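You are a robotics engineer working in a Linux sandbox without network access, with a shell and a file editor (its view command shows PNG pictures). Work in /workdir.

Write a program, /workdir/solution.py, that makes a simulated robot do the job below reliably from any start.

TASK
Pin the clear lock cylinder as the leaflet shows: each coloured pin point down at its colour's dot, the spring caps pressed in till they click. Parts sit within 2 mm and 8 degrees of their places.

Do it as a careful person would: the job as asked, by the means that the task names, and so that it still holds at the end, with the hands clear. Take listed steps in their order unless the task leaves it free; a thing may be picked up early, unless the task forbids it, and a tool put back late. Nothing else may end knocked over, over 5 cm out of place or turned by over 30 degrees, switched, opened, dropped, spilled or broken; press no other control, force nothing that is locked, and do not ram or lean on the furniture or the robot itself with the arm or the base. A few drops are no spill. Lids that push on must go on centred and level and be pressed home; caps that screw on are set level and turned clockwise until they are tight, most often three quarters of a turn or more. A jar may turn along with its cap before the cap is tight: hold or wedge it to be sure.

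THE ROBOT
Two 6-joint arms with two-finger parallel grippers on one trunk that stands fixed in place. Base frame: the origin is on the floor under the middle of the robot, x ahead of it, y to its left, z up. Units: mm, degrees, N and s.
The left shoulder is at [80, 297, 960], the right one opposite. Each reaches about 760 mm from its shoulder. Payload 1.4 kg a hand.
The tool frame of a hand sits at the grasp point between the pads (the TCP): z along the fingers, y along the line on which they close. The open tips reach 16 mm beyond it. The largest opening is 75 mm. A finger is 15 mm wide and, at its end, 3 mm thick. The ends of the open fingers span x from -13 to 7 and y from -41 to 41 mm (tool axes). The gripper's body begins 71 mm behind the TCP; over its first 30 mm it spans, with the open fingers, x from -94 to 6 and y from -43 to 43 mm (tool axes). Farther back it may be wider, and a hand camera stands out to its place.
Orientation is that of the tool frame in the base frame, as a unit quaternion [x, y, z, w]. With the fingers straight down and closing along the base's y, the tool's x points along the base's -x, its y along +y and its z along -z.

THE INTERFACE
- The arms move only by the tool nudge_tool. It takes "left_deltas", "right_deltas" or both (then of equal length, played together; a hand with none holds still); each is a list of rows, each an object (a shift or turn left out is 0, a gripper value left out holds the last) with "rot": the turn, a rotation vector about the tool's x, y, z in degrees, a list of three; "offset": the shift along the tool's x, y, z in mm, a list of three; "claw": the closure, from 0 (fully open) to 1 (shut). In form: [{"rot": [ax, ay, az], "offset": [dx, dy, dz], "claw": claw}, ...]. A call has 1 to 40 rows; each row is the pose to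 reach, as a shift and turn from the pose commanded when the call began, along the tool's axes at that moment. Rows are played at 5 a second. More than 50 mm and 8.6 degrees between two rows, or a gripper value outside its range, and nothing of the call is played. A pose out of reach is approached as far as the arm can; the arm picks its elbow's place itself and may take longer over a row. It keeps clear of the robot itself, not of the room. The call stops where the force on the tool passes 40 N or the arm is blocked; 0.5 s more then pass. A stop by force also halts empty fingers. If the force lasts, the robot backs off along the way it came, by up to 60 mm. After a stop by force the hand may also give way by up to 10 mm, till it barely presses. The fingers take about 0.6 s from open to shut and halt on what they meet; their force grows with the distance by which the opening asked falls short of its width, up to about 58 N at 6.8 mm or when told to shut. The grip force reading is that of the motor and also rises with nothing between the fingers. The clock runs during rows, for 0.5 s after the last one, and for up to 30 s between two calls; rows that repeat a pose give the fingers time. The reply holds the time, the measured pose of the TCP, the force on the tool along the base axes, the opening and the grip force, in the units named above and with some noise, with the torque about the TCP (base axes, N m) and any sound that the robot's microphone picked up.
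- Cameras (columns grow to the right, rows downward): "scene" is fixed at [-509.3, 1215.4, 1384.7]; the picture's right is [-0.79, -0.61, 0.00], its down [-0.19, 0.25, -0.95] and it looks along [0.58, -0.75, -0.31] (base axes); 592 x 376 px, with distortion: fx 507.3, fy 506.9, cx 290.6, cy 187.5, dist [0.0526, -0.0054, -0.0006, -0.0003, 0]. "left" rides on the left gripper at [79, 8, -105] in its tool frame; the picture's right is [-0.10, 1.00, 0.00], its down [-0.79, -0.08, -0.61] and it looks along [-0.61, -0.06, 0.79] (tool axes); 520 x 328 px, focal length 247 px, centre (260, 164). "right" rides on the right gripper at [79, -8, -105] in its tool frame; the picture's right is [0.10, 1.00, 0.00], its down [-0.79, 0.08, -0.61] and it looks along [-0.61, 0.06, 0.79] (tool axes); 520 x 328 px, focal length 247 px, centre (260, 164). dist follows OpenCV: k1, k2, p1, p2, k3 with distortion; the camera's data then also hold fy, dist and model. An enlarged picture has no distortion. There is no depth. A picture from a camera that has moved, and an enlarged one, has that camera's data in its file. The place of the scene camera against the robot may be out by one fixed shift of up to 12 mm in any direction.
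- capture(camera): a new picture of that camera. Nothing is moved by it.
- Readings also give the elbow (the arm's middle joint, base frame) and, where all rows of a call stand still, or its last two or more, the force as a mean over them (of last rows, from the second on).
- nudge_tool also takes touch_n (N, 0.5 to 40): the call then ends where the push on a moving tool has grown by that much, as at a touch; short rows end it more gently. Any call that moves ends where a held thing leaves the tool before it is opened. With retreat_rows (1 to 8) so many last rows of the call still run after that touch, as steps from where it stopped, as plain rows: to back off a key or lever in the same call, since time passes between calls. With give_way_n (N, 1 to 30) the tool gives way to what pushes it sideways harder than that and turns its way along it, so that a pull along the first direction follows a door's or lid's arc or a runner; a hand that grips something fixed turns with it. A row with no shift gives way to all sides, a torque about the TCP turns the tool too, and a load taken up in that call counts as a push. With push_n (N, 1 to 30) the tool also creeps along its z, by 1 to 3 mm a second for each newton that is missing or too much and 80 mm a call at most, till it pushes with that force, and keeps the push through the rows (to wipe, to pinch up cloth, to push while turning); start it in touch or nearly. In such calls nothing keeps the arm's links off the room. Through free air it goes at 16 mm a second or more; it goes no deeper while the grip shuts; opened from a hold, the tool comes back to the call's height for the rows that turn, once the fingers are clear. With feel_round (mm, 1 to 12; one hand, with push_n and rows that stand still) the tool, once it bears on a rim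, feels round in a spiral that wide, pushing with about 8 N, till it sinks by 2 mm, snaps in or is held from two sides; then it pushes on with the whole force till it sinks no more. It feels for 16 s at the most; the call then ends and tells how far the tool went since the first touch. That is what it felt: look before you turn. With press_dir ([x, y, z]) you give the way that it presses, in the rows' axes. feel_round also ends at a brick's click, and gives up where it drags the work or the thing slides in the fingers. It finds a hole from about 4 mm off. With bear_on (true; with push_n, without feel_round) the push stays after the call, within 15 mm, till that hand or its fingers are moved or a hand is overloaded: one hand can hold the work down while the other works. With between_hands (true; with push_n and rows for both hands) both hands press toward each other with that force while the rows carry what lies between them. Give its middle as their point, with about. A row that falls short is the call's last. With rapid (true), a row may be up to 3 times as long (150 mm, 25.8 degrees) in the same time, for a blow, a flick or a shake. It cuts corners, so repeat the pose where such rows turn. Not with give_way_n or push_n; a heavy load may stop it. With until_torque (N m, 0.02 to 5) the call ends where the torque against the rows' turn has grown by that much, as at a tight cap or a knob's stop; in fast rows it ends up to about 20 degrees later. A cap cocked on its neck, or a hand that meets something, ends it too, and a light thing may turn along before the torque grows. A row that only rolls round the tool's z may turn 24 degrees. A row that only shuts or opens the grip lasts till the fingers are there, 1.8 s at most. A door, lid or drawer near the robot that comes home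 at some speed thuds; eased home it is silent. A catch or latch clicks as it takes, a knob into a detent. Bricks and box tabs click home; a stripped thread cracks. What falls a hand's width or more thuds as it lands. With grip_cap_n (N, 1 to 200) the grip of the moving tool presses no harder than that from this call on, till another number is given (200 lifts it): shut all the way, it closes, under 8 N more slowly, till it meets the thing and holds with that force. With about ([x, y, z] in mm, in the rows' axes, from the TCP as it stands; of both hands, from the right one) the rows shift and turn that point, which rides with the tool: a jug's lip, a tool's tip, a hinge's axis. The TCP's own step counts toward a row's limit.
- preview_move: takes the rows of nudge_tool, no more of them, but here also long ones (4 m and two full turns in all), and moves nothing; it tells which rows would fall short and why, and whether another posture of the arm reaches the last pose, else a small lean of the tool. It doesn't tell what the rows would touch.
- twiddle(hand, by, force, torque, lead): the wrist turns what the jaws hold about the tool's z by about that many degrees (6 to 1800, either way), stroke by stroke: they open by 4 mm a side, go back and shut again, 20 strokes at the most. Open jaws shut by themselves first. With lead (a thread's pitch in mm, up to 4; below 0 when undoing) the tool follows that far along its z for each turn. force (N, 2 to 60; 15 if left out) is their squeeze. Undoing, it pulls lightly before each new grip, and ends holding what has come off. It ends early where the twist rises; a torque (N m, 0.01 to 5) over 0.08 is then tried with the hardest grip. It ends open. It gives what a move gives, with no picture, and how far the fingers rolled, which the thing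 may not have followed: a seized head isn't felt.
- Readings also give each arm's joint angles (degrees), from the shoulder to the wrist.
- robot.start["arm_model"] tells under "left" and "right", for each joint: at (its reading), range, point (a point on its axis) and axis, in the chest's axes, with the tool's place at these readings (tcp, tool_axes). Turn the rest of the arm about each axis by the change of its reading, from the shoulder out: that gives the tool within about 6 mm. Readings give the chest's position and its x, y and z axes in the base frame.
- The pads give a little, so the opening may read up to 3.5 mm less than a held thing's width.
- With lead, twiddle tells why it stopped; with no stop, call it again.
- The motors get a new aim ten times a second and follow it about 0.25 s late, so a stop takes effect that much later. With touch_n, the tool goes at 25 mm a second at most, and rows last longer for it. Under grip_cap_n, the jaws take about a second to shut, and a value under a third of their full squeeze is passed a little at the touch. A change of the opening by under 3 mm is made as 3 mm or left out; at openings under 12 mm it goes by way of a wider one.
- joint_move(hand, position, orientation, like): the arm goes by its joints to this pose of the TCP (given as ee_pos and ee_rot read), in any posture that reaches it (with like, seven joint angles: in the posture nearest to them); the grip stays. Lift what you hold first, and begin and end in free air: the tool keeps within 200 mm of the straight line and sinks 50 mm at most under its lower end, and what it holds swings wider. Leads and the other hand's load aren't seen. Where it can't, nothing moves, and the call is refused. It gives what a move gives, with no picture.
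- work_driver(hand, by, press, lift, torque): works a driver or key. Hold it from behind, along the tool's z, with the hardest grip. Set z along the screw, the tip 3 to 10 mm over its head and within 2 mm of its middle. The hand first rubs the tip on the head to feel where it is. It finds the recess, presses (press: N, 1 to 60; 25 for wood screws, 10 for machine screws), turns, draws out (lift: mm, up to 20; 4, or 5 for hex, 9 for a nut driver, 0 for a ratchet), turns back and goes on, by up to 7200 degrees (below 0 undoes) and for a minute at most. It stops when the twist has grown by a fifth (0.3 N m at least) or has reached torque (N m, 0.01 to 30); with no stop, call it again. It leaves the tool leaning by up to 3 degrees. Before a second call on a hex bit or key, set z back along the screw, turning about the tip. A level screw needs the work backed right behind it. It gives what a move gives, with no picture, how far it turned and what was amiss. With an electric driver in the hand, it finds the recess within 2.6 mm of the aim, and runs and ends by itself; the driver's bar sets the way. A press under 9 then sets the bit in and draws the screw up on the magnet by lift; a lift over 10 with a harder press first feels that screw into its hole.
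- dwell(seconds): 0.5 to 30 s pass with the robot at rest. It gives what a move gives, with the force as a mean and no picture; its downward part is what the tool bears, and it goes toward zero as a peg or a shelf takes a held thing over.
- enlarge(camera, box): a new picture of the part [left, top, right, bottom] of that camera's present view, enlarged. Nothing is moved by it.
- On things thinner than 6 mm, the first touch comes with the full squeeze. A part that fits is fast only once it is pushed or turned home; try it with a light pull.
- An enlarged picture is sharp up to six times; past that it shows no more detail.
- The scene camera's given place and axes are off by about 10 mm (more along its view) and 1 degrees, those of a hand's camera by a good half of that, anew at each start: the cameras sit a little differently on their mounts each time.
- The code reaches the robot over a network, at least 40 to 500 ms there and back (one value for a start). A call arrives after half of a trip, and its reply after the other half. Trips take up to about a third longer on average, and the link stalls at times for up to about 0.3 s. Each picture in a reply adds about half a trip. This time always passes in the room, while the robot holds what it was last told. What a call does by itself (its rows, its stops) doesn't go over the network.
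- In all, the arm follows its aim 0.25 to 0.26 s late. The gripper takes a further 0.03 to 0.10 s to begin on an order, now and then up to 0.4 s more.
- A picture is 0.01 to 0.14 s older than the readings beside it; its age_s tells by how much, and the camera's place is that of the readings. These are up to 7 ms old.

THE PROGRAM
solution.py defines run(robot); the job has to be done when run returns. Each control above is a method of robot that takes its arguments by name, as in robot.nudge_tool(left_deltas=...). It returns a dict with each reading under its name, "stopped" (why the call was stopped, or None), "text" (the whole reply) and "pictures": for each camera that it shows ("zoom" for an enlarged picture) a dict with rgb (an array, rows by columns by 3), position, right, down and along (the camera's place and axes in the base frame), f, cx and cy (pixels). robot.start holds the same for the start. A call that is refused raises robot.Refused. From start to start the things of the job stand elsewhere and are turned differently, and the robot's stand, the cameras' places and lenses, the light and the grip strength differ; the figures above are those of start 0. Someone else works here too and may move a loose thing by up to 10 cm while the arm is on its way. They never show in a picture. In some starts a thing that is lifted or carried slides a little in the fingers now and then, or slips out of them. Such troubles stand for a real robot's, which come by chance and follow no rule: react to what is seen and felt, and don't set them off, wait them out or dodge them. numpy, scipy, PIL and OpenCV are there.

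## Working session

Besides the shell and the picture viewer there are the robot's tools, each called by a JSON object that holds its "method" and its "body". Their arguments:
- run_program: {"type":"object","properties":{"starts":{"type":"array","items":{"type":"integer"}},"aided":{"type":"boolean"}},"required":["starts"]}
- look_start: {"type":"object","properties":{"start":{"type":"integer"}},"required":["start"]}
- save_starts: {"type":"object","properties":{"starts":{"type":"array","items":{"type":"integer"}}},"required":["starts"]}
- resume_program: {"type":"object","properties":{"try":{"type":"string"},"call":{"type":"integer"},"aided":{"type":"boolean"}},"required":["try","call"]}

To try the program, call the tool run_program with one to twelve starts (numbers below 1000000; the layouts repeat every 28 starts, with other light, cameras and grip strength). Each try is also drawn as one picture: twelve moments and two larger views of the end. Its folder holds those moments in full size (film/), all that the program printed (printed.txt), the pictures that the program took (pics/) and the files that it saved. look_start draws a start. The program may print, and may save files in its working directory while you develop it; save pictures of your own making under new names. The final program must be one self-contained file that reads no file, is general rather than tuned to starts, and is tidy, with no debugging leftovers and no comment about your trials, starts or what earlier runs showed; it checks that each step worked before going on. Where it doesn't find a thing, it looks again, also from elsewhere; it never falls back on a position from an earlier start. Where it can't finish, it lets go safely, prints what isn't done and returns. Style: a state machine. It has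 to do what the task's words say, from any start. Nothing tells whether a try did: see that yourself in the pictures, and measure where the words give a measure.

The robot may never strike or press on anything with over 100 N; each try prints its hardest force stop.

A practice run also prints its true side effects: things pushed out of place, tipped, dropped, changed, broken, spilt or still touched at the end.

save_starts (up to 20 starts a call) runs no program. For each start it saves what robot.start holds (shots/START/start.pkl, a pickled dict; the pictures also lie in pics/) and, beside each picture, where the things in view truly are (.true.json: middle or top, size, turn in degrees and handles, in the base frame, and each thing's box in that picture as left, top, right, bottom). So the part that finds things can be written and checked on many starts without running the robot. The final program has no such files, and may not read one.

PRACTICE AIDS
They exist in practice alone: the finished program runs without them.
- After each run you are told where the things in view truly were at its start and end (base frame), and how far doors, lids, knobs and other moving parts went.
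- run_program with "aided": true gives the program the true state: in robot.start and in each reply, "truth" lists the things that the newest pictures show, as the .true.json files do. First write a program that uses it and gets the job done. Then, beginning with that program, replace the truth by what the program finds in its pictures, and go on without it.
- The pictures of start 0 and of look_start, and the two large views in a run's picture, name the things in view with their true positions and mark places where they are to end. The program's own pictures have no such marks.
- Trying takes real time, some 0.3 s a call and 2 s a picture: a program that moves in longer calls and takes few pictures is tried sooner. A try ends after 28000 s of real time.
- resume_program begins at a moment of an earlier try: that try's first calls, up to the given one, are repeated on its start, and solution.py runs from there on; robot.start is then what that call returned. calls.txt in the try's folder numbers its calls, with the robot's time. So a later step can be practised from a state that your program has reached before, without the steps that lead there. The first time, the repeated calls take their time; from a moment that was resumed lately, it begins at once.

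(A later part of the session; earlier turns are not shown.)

```bash
cd /workdir; ls; wc -l src/*.py; cat src/a_base.py src/c_room.py
```

```text
__pycache__
ex
my
pics
runs
shots
solution.py
src
start0
sur
   202 src/a_base.py
   356 src/b_edges.py
    90 src/c_room.py
   389 src/d_arm.py
   124 src/dev.py
   171 src/e_parts.py
   333 src/f_find.py
   255 src/g_plan.py
   442 src/h_job.py
    31 src/kin0.py
    40 src/x0.py
    82 src/x1.py
  2515 total
"""Pins the clear teaching lock cylinder: core, key, key pins, driver pins, spring caps.

All places are in the kit's frame: the origin lies on the bench under the middle of the
board, x points away from the robot, y to its left, z up (mm, degrees). Each hand finds
itself in that frame by fitting the kit's fixed edges to its camera's pictures.
"""
import collections
import copy
import functools
import itertools

import cv2
import numpy as np
from scipy.linalg import block_diag
from scipy.spatial.transform import Rotation

# ---------------------------------------------------------------- the kit

MAT_Z = 11
BOARD = (-160, 140, -300, 340)
BENCH_FRONT, BENCH_HEIGHT = -210, 740
HOLDERS = [(x, y) for x in (-118, -60, 25, 83) for y in (185, 240, 295)]
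HOLDER_Z = 19
RACK = [(-122, 118 - 42 * k) for k in range(6)]
RACK_Z = 38
LOCK_X, LOCK_FRONT, LOCK_BACK, LOCK_TOP = -5, -24.1, 104.1, 130.1
LOCK_MIDDLE = np.array([LOCK_X, 40, 0])
BORE_Z, BORE_R = 59, 25.1
CHAMBERS = [85 - 18 * k for k in range(6)]
DOT_X, DOT_Z = -47, 23.1
CRADLE_X, KEY_X = -105, 82
PIN_LENGTH = dict(red=19, yellow=22, green=25, orange=28, blue=31, purple=34)


def block(x, y, half_x, half_y, top, foot=0):
    return (x - half_x, y - half_y, foot, x + half_x, y + half_y, top)


HOLDER_BLOCKS = [block(x, y, 12, 12, HOLDER_Z) for x, y in HOLDERS]
RACK_BLOCK = block(-122, 13, 12, 117, RACK_Z)
POSTS = ([block(CRADLE_X + s * 28.7, y, 3.1, 5, 39) for s in (-1, 1) for y in (-242, -145)]
         + [block(KEY_X + s * 6.3, y, 3, 4, 40) for s in (-1, 1) for y in (-214, -110)])
PLINTH = block(LOCK_X, 40, 49.8, 79.7, 22.3)
TOWER = block(LOCK_X, 40, 13.1, 64.1, LOCK_TOP)

# ---------------------------------------------------------------- geometry

EX, EY, EZ = np.eye(3)
inv = np.linalg.inv


def norm(v):
    return np.linalg.norm(v, axis=-1)


def unit(v):
    v = np.asarray(v, float)
    return v / np.maximum(norm(v)[..., None], 1e-9)


def turn(vector):
    return cv2.Rodrigues(np.radians(np.asarray(vector, float)))[0]


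def turn_of(matrix):
    return np.degrees(Rotation.from_matrix(matrix[:3, :3]).as_rotvec())


def pose(rotation=np.eye(3), at=(0, 0, 0)):
    frame = np.eye(4)
    frame[:3, :3], frame[:3, 3] = rotation, at
    return frame


def twist(six):
    return pose(turn(six[3:]), six[:3])


def shifted(frame, by):
    return pose(at=by) @ frame


def apply(frame, points):
    return np.asarray(points) @ frame[:3, :3].T + frame[:3, 3]


def swing(a, b):
    """The least rotation that takes direction a to direction b."""
    axis = np.cross(a, b)
    return turn(unit(axis) * np.degrees(np.arctan2(norm(axis), np.dot(a, b))))


def angle(a, b):
    return np.degrees(np.arccos(np.clip(np.dot(unit(a), unit(b)), -1, 1)))


def heading(v):
    return np.degrees(np.arctan2(v[1], v[0]))


def between(a, b, share):
    return pose(turn(share * turn_of(b[:3, :3] @ a[:3, :3].T)) @ a[:3, :3],
                a[:3, 3] + share * (b[:3, 3] - a[:3, 3]))


def attitude(azimuth, tilt=0, lean=0):
    """Tool axes: the camera faces the azimuth, the fingers tilt toward it and lean to its left."""
    return (turn([0, 0, azimuth]) @ turn([lean, 0, 0]) @ np.diag([-1., 1, -1])
            @ turn([0, -tilt, 0]))


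def ground(points):
    """The height of board or bench under each point."""
    flat = np.asarray(points)[..., :2]
    return MAT_Z * ((flat > BOARD[::2]) & (flat < BOARD[1::2])).all(-1)


class Lock:
    """The housing stands loose on the mat. Its frame is the kit's, moved as far as it has slid."""

    frame = pose()

    @classmethod
    def slid(cls, x, y, yaw):
        middle = pose(at=LOCK_MIDDLE)
        return cls.frame @ middle @ twist([x, y, 0, 0, 0, yaw]) @ inv(middle)

    @classmethod
    def to_kit(cls, points):
        return apply(cls.frame, points)

    @classmethod
    def from_kit(cls, points):
        return apply(inv(cls.frame), points)


# ---------------------------------------------------------------- arm kinematics

JOINT_LOW = np.array([-140, -85, 21, -85, -84, -114.])
JOINT_HIGH = np.array([140, 114, 170, 85, 84, 114.])
JOINT_AXIS = (2, 1, 1, 1, 2, 0)
JOINT_ZERO = (0, 0, 90, 0, 0, 0)
LINKS = ((0, 0, 0), (20, 0, 0), (0, 0, 264), (245, 0, 60), (74, 0, 0), (0, 0, 0))
FLANGE = pose(turn([0, 90, 0]), (166.3, 0, -44))
LINK_MASS = np.array([0, 1.47, .98, .47, .4, .7])
LINK_MIDDLE = ((0, 0, 0), (0, 0, 130), (120, 0, 55), (60, 0, 50), (35, 0, 0), (80, 0, 0))


def link_frames(q):
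    frame, frames = np.eye(4), []
    for value, axis, zero, link in zip(q, JOINT_AXIS, JOINT_ZERO, LINKS):
        frame = frame @ pose(turn(np.eye(3)[axis] * (value - zero)), link)
        frames.append(frame)
    return np.array(frames)


def forward(q):
    """The tool's pose, seen from the first joint's axis at shoulder height."""
    return link_frames(q)[-1] @ FLANGE


def inverse(tool):
    """Joint angles for one tool pose or a stack of them; NaN where out of reach."""
    flange = tool @ inv(FLANGE)
    wrist, axes = flange[..., :3, 3], flange[..., :3, :3]
    first = np.arctan2(wrist[..., 1], wrist[..., 0])
    cos, sin = np.cos(first)[..., None], np.sin(first)[..., None]
    out = cos * axes[..., 0, :] + sin * axes[..., 1, :]
    side = cos * axes[..., 1, :] - sin * axes[..., 0, :]
    pitch = np.arctan2(-axes[..., 2, 0], out[..., 0])
    reach = norm(wrist[..., :2]) - LINKS[1][0] - LINKS[4][0] * np.cos(pitch)
    rise = wrist[..., 2] + LINKS[4][0] * np.sin(pitch)
    upper, fore = norm(LINKS[2]), norm(LINKS[3])
    with np.errstate(invalid='ignore'):
        bend = np.arccos((reach**2 + rise**2 - upper**2 - fore**2) / (2 * upper * fore))
    second = np.arctan2(reach, rise) - np.arctan2(fore * np.sin(bend), upper + fore * np.cos(bend))
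    third = bend + np.arctan2(LINKS[3][2], LINKS[3][0])
    return np.degrees(np.stack([first, second, third, pitch - second - third + np.pi / 2,
                                np.arcsin(np.clip(side[..., 0], -1, 1)),
                                np.arctan2(-side[..., 2], side[..., 1])], -1))


def joint_room(q):
    """Degrees left to the nearest joint limit; negative where the pose can't be had."""
    return np.nan_to_num(np.minimum(q - JOINT_LOW, JOINT_HIGH - q), nan=-99).min(-1)


def gravity_torque(q):
    frames = link_frames(q)
    middles = np.array([apply(f, m) for f, m in zip(frames, LINK_MIDDLE)])
    return np.array([np.cross(LINK_MASS[i:] @ (middles[i:] - f[:3, 3]), -9.81e-3 * EZ)
                     @ f[:3, JOINT_AXIS[i]] for i, f in enumerate(frames)])


def jacobian(q, point=(0, 0, 0)):
    """Shift of a tool point and turn of the tool for one degree of each joint."""
    frames = link_frames(q)
    axes = frames[np.arange(6), :3, JOINT_AXIS]
    levers = apply(frames[-1] @ FLANGE, point) - frames[:, :3, 3]
    return np.vstack([np.radians(np.cross(axes, levers)).T, axes.T])


# ---------------------------------------------------------------- the hand and the room round it

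FULL_GAP = 75
FINGER_FACE = 6.3
FINGER_Z = np.array([-60, -50, -40, -13.7, 15.5])
FINGER_THICK = np.array([25, 23, 18.95, 8, 2.55])
FINGER_BACK = np.array([-94, -70, -52, -26, -3.])
FINGER_TIP = FINGER_Z[-1]


def hand_hulls(gap, margin):
    """Convex pieces of the hand, in tool axes."""
    hulls = [np.array(list(itertools.product((-94, 10), (-50, 50), (-58, -100))), float)]
    for side in (-1, 1):
        slices = [[(x, side * y, z + margin * (z == FINGER_TIP))
                   for x in (back - margin, FINGER_FACE + margin)
                   for y in (gap / 2 - margin, gap / 2 + thick + margin)]
                  for z, thick, back in zip(FINGER_Z, FINGER_THICK, FINGER_BACK)]
        hulls += [np.array(a + b) for a, b in zip(slices, slices[1:])]
    return hulls


def finger_edges(gap):
    """The fingers' outline as their own camera sees it."""
    edges = Edges()
    for side in (-1, 1):
        def at(z, share=1.):
            return FINGER_FACE, side * (gap / 2 + share * np.interp(z, FINGER_Z, FINGER_THICK)), z
        edges.line(at(-40), at(-16), 14, [EX])
        edges.line(at(-12), at(13), 20, [EX])
        edges.line(at(14.5, .2), at(14.5, .7), 6, [EX])
    return edges.rows[:, :3]


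@functools.cache
def hand_balls(gap):
    """Balls (x, y, z, radius) that fill the fingers, the gripper's body and the camera."""
    balls = []
    for z in (14.5, 11, 7, 2, -4, -11, -18, -26, -36, -48):
        radius = max(1.5, np.interp(z, FINGER_Z, FINGER_THICK) / 2)
        front, back = FINGER_FACE - radius, np.interp(z, FINGER_Z, FINGER_BACK) + radius
        for x in np.linspace(front, back, 2 + int((front - back) / (3 + radius))):
            balls += [(x, side * (gap / 2 + radius), z, radius) for side in (-1, 1)]
    balls += [(x, y, -70, 14) for x in (-2, -29, -56, -83) for y in (-44, -15, 15, 44)]
    balls += [(-44, 0, z, 42) for z in (-105, -140, -175)]
    balls += [(x, 0, -118, 14) for x in (10, 35, 60)] + [(87, y, -115, 20) for y in (-6, 6)]
    return np.array(balls)


def link_balls(root, q):
    """Balls that fill an arm's links, from the elbow to the wrist."""
    elbow, fore, _, wrist = (root @ link_frames(q))[2:, :3, 3]
    points = np.vstack([np.linspace(elbow, fore, 6), (fore + wrist) / 2])
    return np.c_[points, np.full(len(points), 48)]


def carried(frames, balls):
    """Balls given in a frame, or in each of a stack of frames, as the kit sees them."""
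    points = balls[:, :3] @ np.swapaxes(frames[..., :3, :3], -1, -2) + frames[..., None, :3, 3]
    return np.concatenate([points, np.broadcast_to(balls[:, 3:], points[..., :1].shape)], -1)


FIXTURES = [*HOLDER_BLOCKS, RACK_BLOCK, *POSTS, *[block(CRADLE_X, y, 30, 5, 17) for y in (-242, -145)],
            (BOARD[0], BOARD[2], 0, BOARD[1], BOARD[3], MAT_Z)]
HOUSING = [PLINTH, TOWER, block(LOCK_X, 40, 34, 64, 74), block(LOCK_X, 40, 26, 64, 86)]
LEAFLET_FOOT, LEAFLET_FACE = np.array([152, 0, 0]), unit([-.9, 0, .43])


def clearance(balls, rods=(), boxes=FIXTURES, far=30):
    """The least distance of each set of balls from bench, leaflet, lock, boxes and rods.

    A rod is (middle, axis, half length, radius). Distances beyond far are not told apart.
    """
    points, radii = balls[..., :3].astype(np.float32), balls[..., 3]
    room = np.minimum(points[..., 2], (points - LEAFLET_FOOT) @ LEAFLET_FACE)
    for local, group in ((Lock.from_kit(points).astype(np.float32), HOUSING), (points, boxes)):
        low = (local - radii[..., None]).reshape(-1, 3).min(0) - far
        high = (local + radii[..., None]).reshape(-1, 3).max(0) + far
        for box in np.asarray(group, np.float32):
            if (box[:3] < high).all() and (box[3:] > low).all():
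                beyond = np.maximum(box[:3] - local, local - box[3:])
                room = np.minimum(room, norm(np.maximum(beyond, 0)))
    for middle, axis, half, radius in rods:
        if (middle - half - radius < high).all() and (middle + half + radius > low).all():
            way = points - middle
            along = way @ axis
            across = np.sqrt(np.maximum((way**2).sum(-1) - along**2, 0))
            room = np.minimum(room, np.hypot(np.maximum(np.abs(along) - half, 0),
                                             np.maximum(across - radius, 0)))
    return np.minimum((room - radii).min(-1), far)
```

```bash
cd /workdir; cat src/h_job.py
```

```text
# ---------------------------------------------------------------- the job

KIT = collections.Counter(core=1, key=1, driver=6, cap=6, **dict.fromkeys(PIN_LENGTH, 1))
BENCH_MIDDLE = np.array([-50, 100, 0])
MOST_SETBACKS = 30


class Job:
    """The state machine. Each state is a method that returns the next one."""

    def __init__(self, robot):
        self.robot = robot
        self.arms = [Arm(robot, 'left'), Arm(robot, 'right')]
        self.arms[0].other, self.arms[1].other = self.arms[::-1]
        self.rng = np.random.default_rng(1)
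        self.loose = []                             # parts whose places are known, not yet fitted
        self.seated = {}                            # core and key, once they are in
        self.stacks = [[] for _ in CHAMBERS]        # what each chamber holds
        self.clicked = set()                        # chambers whose caps are home
        self.dots = None                            # each chamber's colour
        self.last_seen = None                       # where a part went missing
        self.arm = self.part = self.plan = self.site = self.goal = None
        self.setbacks = 0

    # ---- getting about

    def parts(self):
        return self.loose + [part.moved(Lock.frame) for part in sum(self.stacks, [*self.seated.values()])]

    def rods(self, but=None):
        return rods_of(part for part in self.parts() if part is not but)

    def go(self, arm, q, gap=None):
        """Takes an arm to other joint readings by a free way, the other arm resting at home."""
        if joint_room(q) < -2:
            raise Trouble(f'the {arm.name} hand cannot reach')
        if q is not arm.home:
            self.park(arm.other)
        self.arm = arm
        rods = self.rods() + [(ball[:3], EZ, ball[3], ball[3] + 10) for ball in arm.other.balls()]
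        balls = np.vstack([hand_balls(width) for width in {arm.gap, arm.gap if gap is None else gap}])
        if arm.held:
            balls = np.vstack([balls, carried(arm.held.frame, arm.held.balls())])

        def room(path):
            return clearance(np.array([np.vstack([carried(arm.tool(at), balls), link_balls(arm.root, at)])
                                       for at in path]), rods)

        if not arm.travel(*arm.route(q, room), gap=gap):
            raise Trouble(f'the {arm.name} arm was stopped on its way')

    def park(self, arm):
        if np.abs(arm.q - arm.home).max() > 5:
            self.go(arm, arm.home)

    def peer(self, point, sight, distance):
        """Brings the camera that suits best to look at a point along a direction."""
        def fault(eyes):
            return 100 * norm(unit(point - eyes) - unit(sight))

        places = [(arm, viewpoint(arm, point, distance, fault, self.rods())) for arm in self.arms]
        arm, q = min(places, key=lambda place: fault(apply(place[0].tool(place[1]), place[0].lens[:3, 3]))
                     + 20 * (place[0] is not self.arm))
        self.go(arm, q)
        return arm

    def watch(self, arm, *sights):
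        """Close-ups, each given as (point, span), with the hand's place corrected by them."""
        views = [arm.snap(), *[arm.close_up(point, span) for point, span in sights]]
        arm.locate(views, self.rods() + (arm.load().rods() if arm.held else []))
        return views[1:]

    # ---- finding the kit and the hands' true places

    def find_kit(self, arm):
        ahead = -25 * arm.side
        if arm.other.in_kit is not None:
            ahead = heading(apply(arm.other.shoulder @ inv(arm.other.root), (-90, 40, 0)) - arm.shoulder[:3, 3])
        for posture, sweep in itertools.product(((22, 88, 76), (5, 100, 72), (30, 70, 70)), (0, -15, 15)):
            arm.travel(np.array([ahead + sweep * arm.side, *posture, 0, 0]))
            view = arm.snap()
            view.camera = shifted(arm.shoulder @ forward(arm.q) @ arm.mount, -BENCH_HEIGHT * EZ)
            camera = find_kit(view)
            if camera is not None:
                arm.in_kit = shifted(arm.shoulder, camera[:3, 3] - view.eye - BENCH_HEIGHT * EZ)
                x, information, *_ = fit_camera([view], camera, np.diag([1, 1, 1, .2, .2, .2])**2)
                arm.learn(camera @ twist(x), information)
                return
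        raise Trouble(f'the {arm.name} camera does not find the kit')

    def calibrate(self, arm):
        """Looks at the kit from ever more different postures, then at the fingers."""
        rng, matched = np.random.default_rng(0), 0
        for _ in range(20000):
            target = rng.uniform((-120, 100 * arm.side, MAT_Z), (0, 160 + 100 * arm.side, MAT_Z))
            axes = attitude(rng.uniform(-100, 100), rng.uniform(-25, 25), rng.normal() * 12)
            sight, lens = axes @ (-.45, 0, .89), axes @ arm.mount[:3, 3]
            distance = (rng.uniform(180, 215) + lens[2] - MAT_Z) / sight[2]
            q = arm.solve(pose(axes, target + sight * distance - lens))
            if joint_room(q) > 2 and q[2] < 135 and abs(q[4]) < 40 and np.abs(q - arm.q).max() < 25 + 20 * matched:
                arm.travel(q)
                matched += arm.locate([arm.snap()])
                if matched >= 7:
                    arm.learn_fingers()
                    if arm.knows_fingers:
                        return
        raise Trouble(f'the {arm.name} hand cannot be calibrated')

    def wake(self):
        for arm in self.arms:
            arm.anchor()
            arm.travel(arm.home, gap=0)
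        for arm in self.arms:
            if not arm.knows_fingers:
                self.find_kit(arm)
                self.calibrate(arm)
                arm.travel(arm.home, gap=0)
        return self.survey

    # ---- finding the parts

    def overlook(self, count, middle, spread):
        """Views down on the bench, most of them round a place."""
        spots = bench_spots(30)
        weights = 1 / (1 + (norm(spots[:, :2] - middle[:2]) / spread)**4)
        views = []
        for arm, q in vantages(self.arms, spots, weights, count, self.rng):
            self.go(arm, q, gap=0)
            views.append(arm.panorama())
            arm.locate(views[-1:], self.rods())
        return views

    def missing(self):
        return KIT - collections.Counter(part.kind for part in self.parts())

    def survey(self):
        """Looks for the missing parts: first where one was last seen, then all over the bench."""
        rounds, views = [(11, BENCH_MIDDLE, 400, .2)], []
        if self.last_seen is not None:
            rounds[:0] = [(3, self.last_seen, 80, .33), (3, self.last_seen, 160, .3)]
        self.last_seen = None
        for count, middle, spread, least in rounds:
            if not self.missing():
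                break
            views += self.overlook(count, middle, spread)
            candidates = Search(views).candidates(self.missing(), middle, 1.7 * spread)
            self.loose += [refit(part, views, 1)[0]
                           for part in select(candidates, self.missing(), self.parts(), least)]
        return self.choose if self.dots else self.read_dots

    def read_dots(self):
        middle, views = Lock.to_kit([DOT_X, np.mean(CHAMBERS), DOT_Z]), []
        for sight in ((1, 0, -.8), (1, .6, -1.5), (1, -.6, -.5)):
            views += self.watch(self.peer(middle, sight, 230), (middle, 90))
            order, margin = dot_colours(views)
            if margin > .25:
                self.dots = order
                return self.choose
        raise Trouble('the dots cannot be read')

    # ---- taking a part

    def due(self):
        """The kinds and sites of which one is to be done next, by the leaflet's order."""
        for kind in ('core', 'key'):
            if kind not in self.seated:
                return [(kind, bore_site(kind))]
        level = min(map(len, self.stacks))
        return [((self.dots[k], 'driver', 'cap')[level], chamber_site(k))
                for k, stack in enumerate(self.stacks) if len(stack) == level < 3]

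    def choose(self):
        """Settles on a part and a plan for it: straight to its site, or by way of a better place."""
        due, options = self.due(), []
        if not due:
            return self.finish
        for part in sorted(self.loose, key=lambda part: (part.axis[2] > .9) == (part.kind == 'cap')):
            sites = sorted((site for kind, site in due if kind == part.kind),
                           key=lambda site: abs(site.frames[0, 1, 3] - part.middle[1]))
            source = site_of(part)
            for site in sites[:1] + sites[1:][-1:]:
                plan = best_plan(self.arms, part.kind, source, site, self.rods(part), HOPELESS)
                options.append((plan.cost if plan else HOPELESS, plan, part, source, site))
                if options[-1][0] < EASY:
                    self.part, self.plan = part, plan
                    return self.approach
        for cost, plan, part, source, site in sorted(options, key=lambda option: option[0]):
            if cost > EASY + 8:
                plan = relay_plan(self.arms, part.kind, source, site, self.rods(part),
                                  cost - 2 if plan else 2 * cost, self.rng) or plan
            if plan:
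                self.part, self.plan = part, plan
                return self.approach
        raise Trouble(f'no {due[0][0]} is found within reach')

    def approach(self):
        """Brings the open fingers over the part and makes sure of how it lies."""
        arm, part, pick = self.plan.arm, self.part, self.plan.pick
        self.go(arm, arm.solve(shifted(pick.tool, site_of(part).approach)), pick.gap)
        found = confirm(part, self.watch(arm, *sights_of(part)), self.rods(part))
        if found is None:
            self.loose.remove(part)
            self.last_seen = part.middle
            raise Trouble(f'the {part.kind} is not where it was seen')
        change = found.frame @ inv(part.frame)
        if part.small:
            change = pose(swing(part.axis, found.axis), found.middle) @ pose(at=-part.middle)
        much = norm(found.middle - part.middle) > 4 or norm(turn_of(change)) > 10
        part.frame, self.goal = found.frame, change @ pick.tool
        if much:
            raise Trouble(f'the {part.kind} lies otherwise than was thought')
        return self.grasp

    def grasp(self):
        arm, part, grip = self.arm, self.part, self.plan.grip
        around = opened(self.goal, (self.plan.pick.gap - grip.width) * part.small)
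        arm.glide(around, 6)
        arm.trim(around, (0, 0, 9), (1, 1, 1), 2)
        if around[2, 3] > self.goal[2, 3] + .7:
            arm.glide(self.goal)
        held = Part(part.kind, inv(arm.tool()) @ self.goal @ inv(grip.frame))
        arm.grip(0)
        if not -7 < arm.gap - grip.width < 2:
            raise Trouble(f'the fingers missed the {part.kind}')
        self.loose.remove(part)
        arm.held, self.site = squared(held), self.plan.site
        arm.glide(shifted(self.goal, site_of(part).approach), 6)
        return self.carry

    def gauge(self):
        """Finds how the held part sits in the fingers, and by how much that has changed."""
        arm, before = self.arm, self.arm.held
        if self.site.name == 'chamber':
            self.watch(arm, (mouth_of(self.site.chamber), 70))
        else:
            self.watch(arm)
        views = [arm.close_up(*sight) for sight in sights_of(arm.load())]
        found = fit_in_hand(before, arm.tool(), views)
        if found is None:
            raise Trouble(f'the {before.kind} is not seen in the fingers')
        arm.held = found
        return angle(found.axis, before.axis) + norm(found.middle - before.middle)

    def carry(self):
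        """Takes the held part to where its way into the site begins."""
        arm, site = self.arm, self.site
        for _ in range(3):
            stand = site.stand(arm, self.plan.grip._replace(frame=inv(arm.held.frame)), self.rods())
            if stand.tool is None:
                raise Trouble(f'the {arm.held.kind} cannot be put in place as it is held')
            self.goal, self.gap = stand.tool @ arm.held.frame, stand.gap
            self.go(arm, arm.solve(shifted(stand.tool, site.approach)))
            if self.gauge() < 8:
                break
        return dict(bore=self.slide_in, chamber=self.drop_in, mat=self.lay_down)[site.name]

    # ---- letting it go where it belongs

    def let_go(self, way):
        part, self.arm.held = self.arm.load(), None
        self.arm.grip(self.gap)
        self.arm.glide(shifted(self.arm.tool(), way), 6)
        return part

    def lay_down(self):
        arm = self.arm
        tool = self.goal @ inv(arm.held.frame)
        arm.glide(shifted(tool, 3 * EZ), 6)
        arm.trim(shifted(tool, 2 * EZ), arm.held.middle, (3, 3, 1.5), 1.5, 3)
        arm.glide(shifted(tool, -.5 * EZ), 1)
        self.loose.insert(0, Part(arm.held.kind, self.goal))
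        self.let_go(self.site.approach)
        return self.choose

    def slide_in(self):
        """Feels the core into the housing, or the key into the core, and slides it along."""
        arm, kind = self.arm, self.arm.held.kind
        way, last = TRAVEL[kind], (inv(seat_of(kind)) @ self.goal)[2, 3]
        inward = Lock.frame[:3, 1]

        def short():
            return apply(inv(seat_of(kind)), arm.load().tip)[2]

        def tool(back):
            return seat_of(kind, back) @ inv(arm.held.frame)

        def feel(rest, push, sideways):
            toward = unit(arm.miss(tool(short()), nose)[:3])
            arm.lean(rest, nose, sweeping(push * inward, sideways * toward))

        for _ in range(5):
            nose = apply(arm.held.frame, NOSE[kind])
            arm.trim(tool(way + 4), nose, (.7, 1.5, .8), .8, 4)
            arm.glide(tool(way - 2), 3)
            rest = arm.aim
            for sideways in (1.2, 1.6, 2, 2.4):
                if short() > way - 4:
                    feel(rest, 1.2, sideways)
            stalls = 0 if short() < way - 3 else 3
            while stalls < 3 and short() > last + 4:
                before = short()
                arm.glide(tool(max(before - 20, last)), 5, push=arm.give(arm.q, nose, 1.5 * inward))
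                if short() > before - 3:
                    feel(arm.aim, 2 + stalls, 2)
                stalls = stalls + 1 if short() > before - 3 else 0
            if stalls < 3 or short() < last + 25:
                break
            arm.glide(tool(way + 12), 5)
            self.gauge()
        else:
            raise Trouble(f'the {kind} does not go in')
        arm.glide(arm.tool(), 5)
        self.seated[kind] = arm.load().moved(inv(Lock.frame))
        self.let_go(-55 * arm.tool()[:3, 2])
        return self.push_home

    def push_home(self):
        """Pushes on the end of what went in last till core and key are seen to sit right."""
        for _ in range(4):
            kind, part = list(self.seated.items())[-1]
            end, inward = Lock.to_kit(apply(part.frame, BUTT[kind])), Lock.frame[:3, 1]
            arm, tool, pad = best_touch([self.arm, self.arm.other], end, inward, rods_of(self.loose))
            self.go(arm, arm.solve(shifted(tool, -18 * inward)), gap=0)
            short = SEATED[kind][1] - part.tip[1]
            arm.glide(shifted(tool, (short - 2) * inward), 4, push=arm.give(arm.q, pad, inward))
            arm.lean(arm.aim, pad, np.r_[0:6, 5, 5, 3, 0][:, None] * inward)
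            arm.glide(shifted(arm.tool(), -15 * inward), 5)
            self.seated = {kind: Part(kind, pose(ALONG_BORE, SEATED[kind])) for kind in self.seated}
            front = Lock.to_kit([LOCK_X, LOCK_FRONT - 20, BORE_Z])
            views = self.watch(self.peer(front, (1, .8, -1), 190), (front, 100))
            for part in self.seated.values():
                found, _ = part.moved(Lock.frame).fit(views, np.diag([.3, .5, 3, .1, .1, 3])**2)
                part.frame = inv(Lock.frame) @ found.frame
            if all(abs(part.tip[1] - SEATED[kind][1]) < 1.2 for kind, part in self.seated.items()):
                return self.choose
        raise Trouble(f'the {kind} does not go home')

    def drop_in(self):
        """Feels a pin or cap into its chamber's mouth, and lets it go there."""
        arm, chamber = self.arm, self.site.chamber
        out = unit((mouth_of(chamber) - arm.root[:3, 3]) * (1, 1, 0))

        def height():
            return arm.load().tip[2] - LOCK_TOP

        def tool(above):
            return pose(self.goal[:3, :3], mouth_of(chamber) + above * EZ + offset * out) @ inv(arm.held.frame)

        for offset in (-1, -2.5, .5, -1, -4, 2):
            arm.glide(tool(4), 4)
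            arm.trim(tool(3), arm.held.tip, (.8, .8, 2), 1.5, 3)
            arm.glide(tool(-3), 2)
            for k in range(2):
                if height() > -5:
                    share = np.linspace(0, 1, 13)[:, None]
                    round_about = (5 * np.cos(2 * np.pi * share) * out
                                   + 2.5 * np.sin(2 * np.pi * share) * np.cross(EZ, out))
                    arm.lean(arm.solve(tool(-1)), arm.held.tip, (k + .3 + share) / 3.3 * round_about - 3.5 * EZ)
            if height() < -3.6:
                arm.glide(tool(-sink_of(inv(arm.held.frame))), 3)
                if height() < -4:
                    break
            arm.glide(shifted(arm.tool(), 3 * EZ), 4)
            arm.glide(tool(10), 4)
            if self.gauge() > 8:
                return self.carry
        else:
            raise Trouble(f'the {arm.held.kind} does not go into its chamber')
        self.stacks[chamber].append(in_chamber(arm.held.kind, chamber))
        if self.let_go(25 * EZ).kind == 'cap':
            return self.press
        return self.inspect if len(set(map(len, self.stacks))) == 1 else self.choose

    def press(self):
        """Presses a cap with the shut fingertips, ever harder, till it clicks."""
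        chamber = next(k for k, stack in enumerate(self.stacks) if len(stack) == 3 and k not in self.clicked)
        cap = self.stacks[chamber][-1]
        top = Lock.to_kit(cap.tip + (cap.length + 1) * EZ)
        arm, tool, pad = best_touch([self.arm, self.arm.other], top, -EZ, rods_of(self.loose))
        self.go(arm, arm.solve(shifted(tool, 15 * EZ)), gap=0)
        self.watch(arm, (top, 60))
        arm.glide(shifted(tool, 4 * EZ), 4)
        arm.trim(shifted(tool, 3 * EZ), pad, (1, 1, 2), 2)
        arm.glide(shifted(tool, -EZ), 2)
        for force in range(8, 33, 4):
            arm.lean(arm.solve(tool), pad, -np.arange(force - 3 if force > 8 else 1, force + 1)[:, None] * EZ)
            if arm.reply.get('heard'):
                self.clicked.add(chamber)
                break
        arm.lean(arm.q, pad, -np.linspace(force, 0, 6)[:, None] * EZ)
        arm.glide(shifted(tool, 20 * EZ))
        if chamber not in self.clicked:
            raise Trouble('a cap did not click')
        return self.inspect if len(self.clicked) == len(CHAMBERS) else self.choose

    def inspect(self):
        """Looks through the housing's side at what the chambers hold."""
        middle = Lock.to_kit(LOCK_MIDDLE + 105 * EZ)
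        arm = self.peer(middle, (1, 0, -.6), 220)
        views = self.watch(arm, (middle + 27 * EY, 70), (middle - 27 * EY, 70))
        return self.choose

    # ---- when something goes wrong, and the end

    def recover(self):
        """Gets the hand clear, and what it holds laid down, and goes on from what is known."""
        arm = self.arm
        if arm is None:
            return self.wake
        if arm.held:
            self.site = Site('mat', free_places(arm.held.kind, self.rods(), 200, self.rng), 40 * EZ)
            return self.carry
        if arm.lost is not None:
            self.last_seen, arm.lost = arm.lost, None
        if arm.gap < 60:
            arm.grip(arm.gap + 10)
        arm.travel(*arm.risen(arm.q, 40))
        if any(len(stack) == 3 and k not in self.clicked for k, stack in enumerate(self.stacks)):
            return self.press
        return self.survey

    def finish(self):
        for arm in self.arms:
            self.park(arm)

    def report(self):
        left = [f'the {kind} is not in' for kind in ('core', 'key') if kind not in self.seated]
        for k, stack in enumerate(self.stacks):
            if k not in self.clicked:
                lacks = ('its key pin', 'its driver pin', 'its spring cap', 'the click of its cap')[len(stack)]
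                left.append(f'chamber {k + 1} lacks {lacks}')
        print('Not done: ' + '; '.join(left) if left else 'The cylinder is pinned.')

    def run(self, state):
        while state:
            try:
                state = state()
            except Trouble as trouble:
                print('Setback:', trouble)
                self.setbacks += 1
                state = self.recover if self.setbacks < MOST_SETBACKS else None
        self.report()
```

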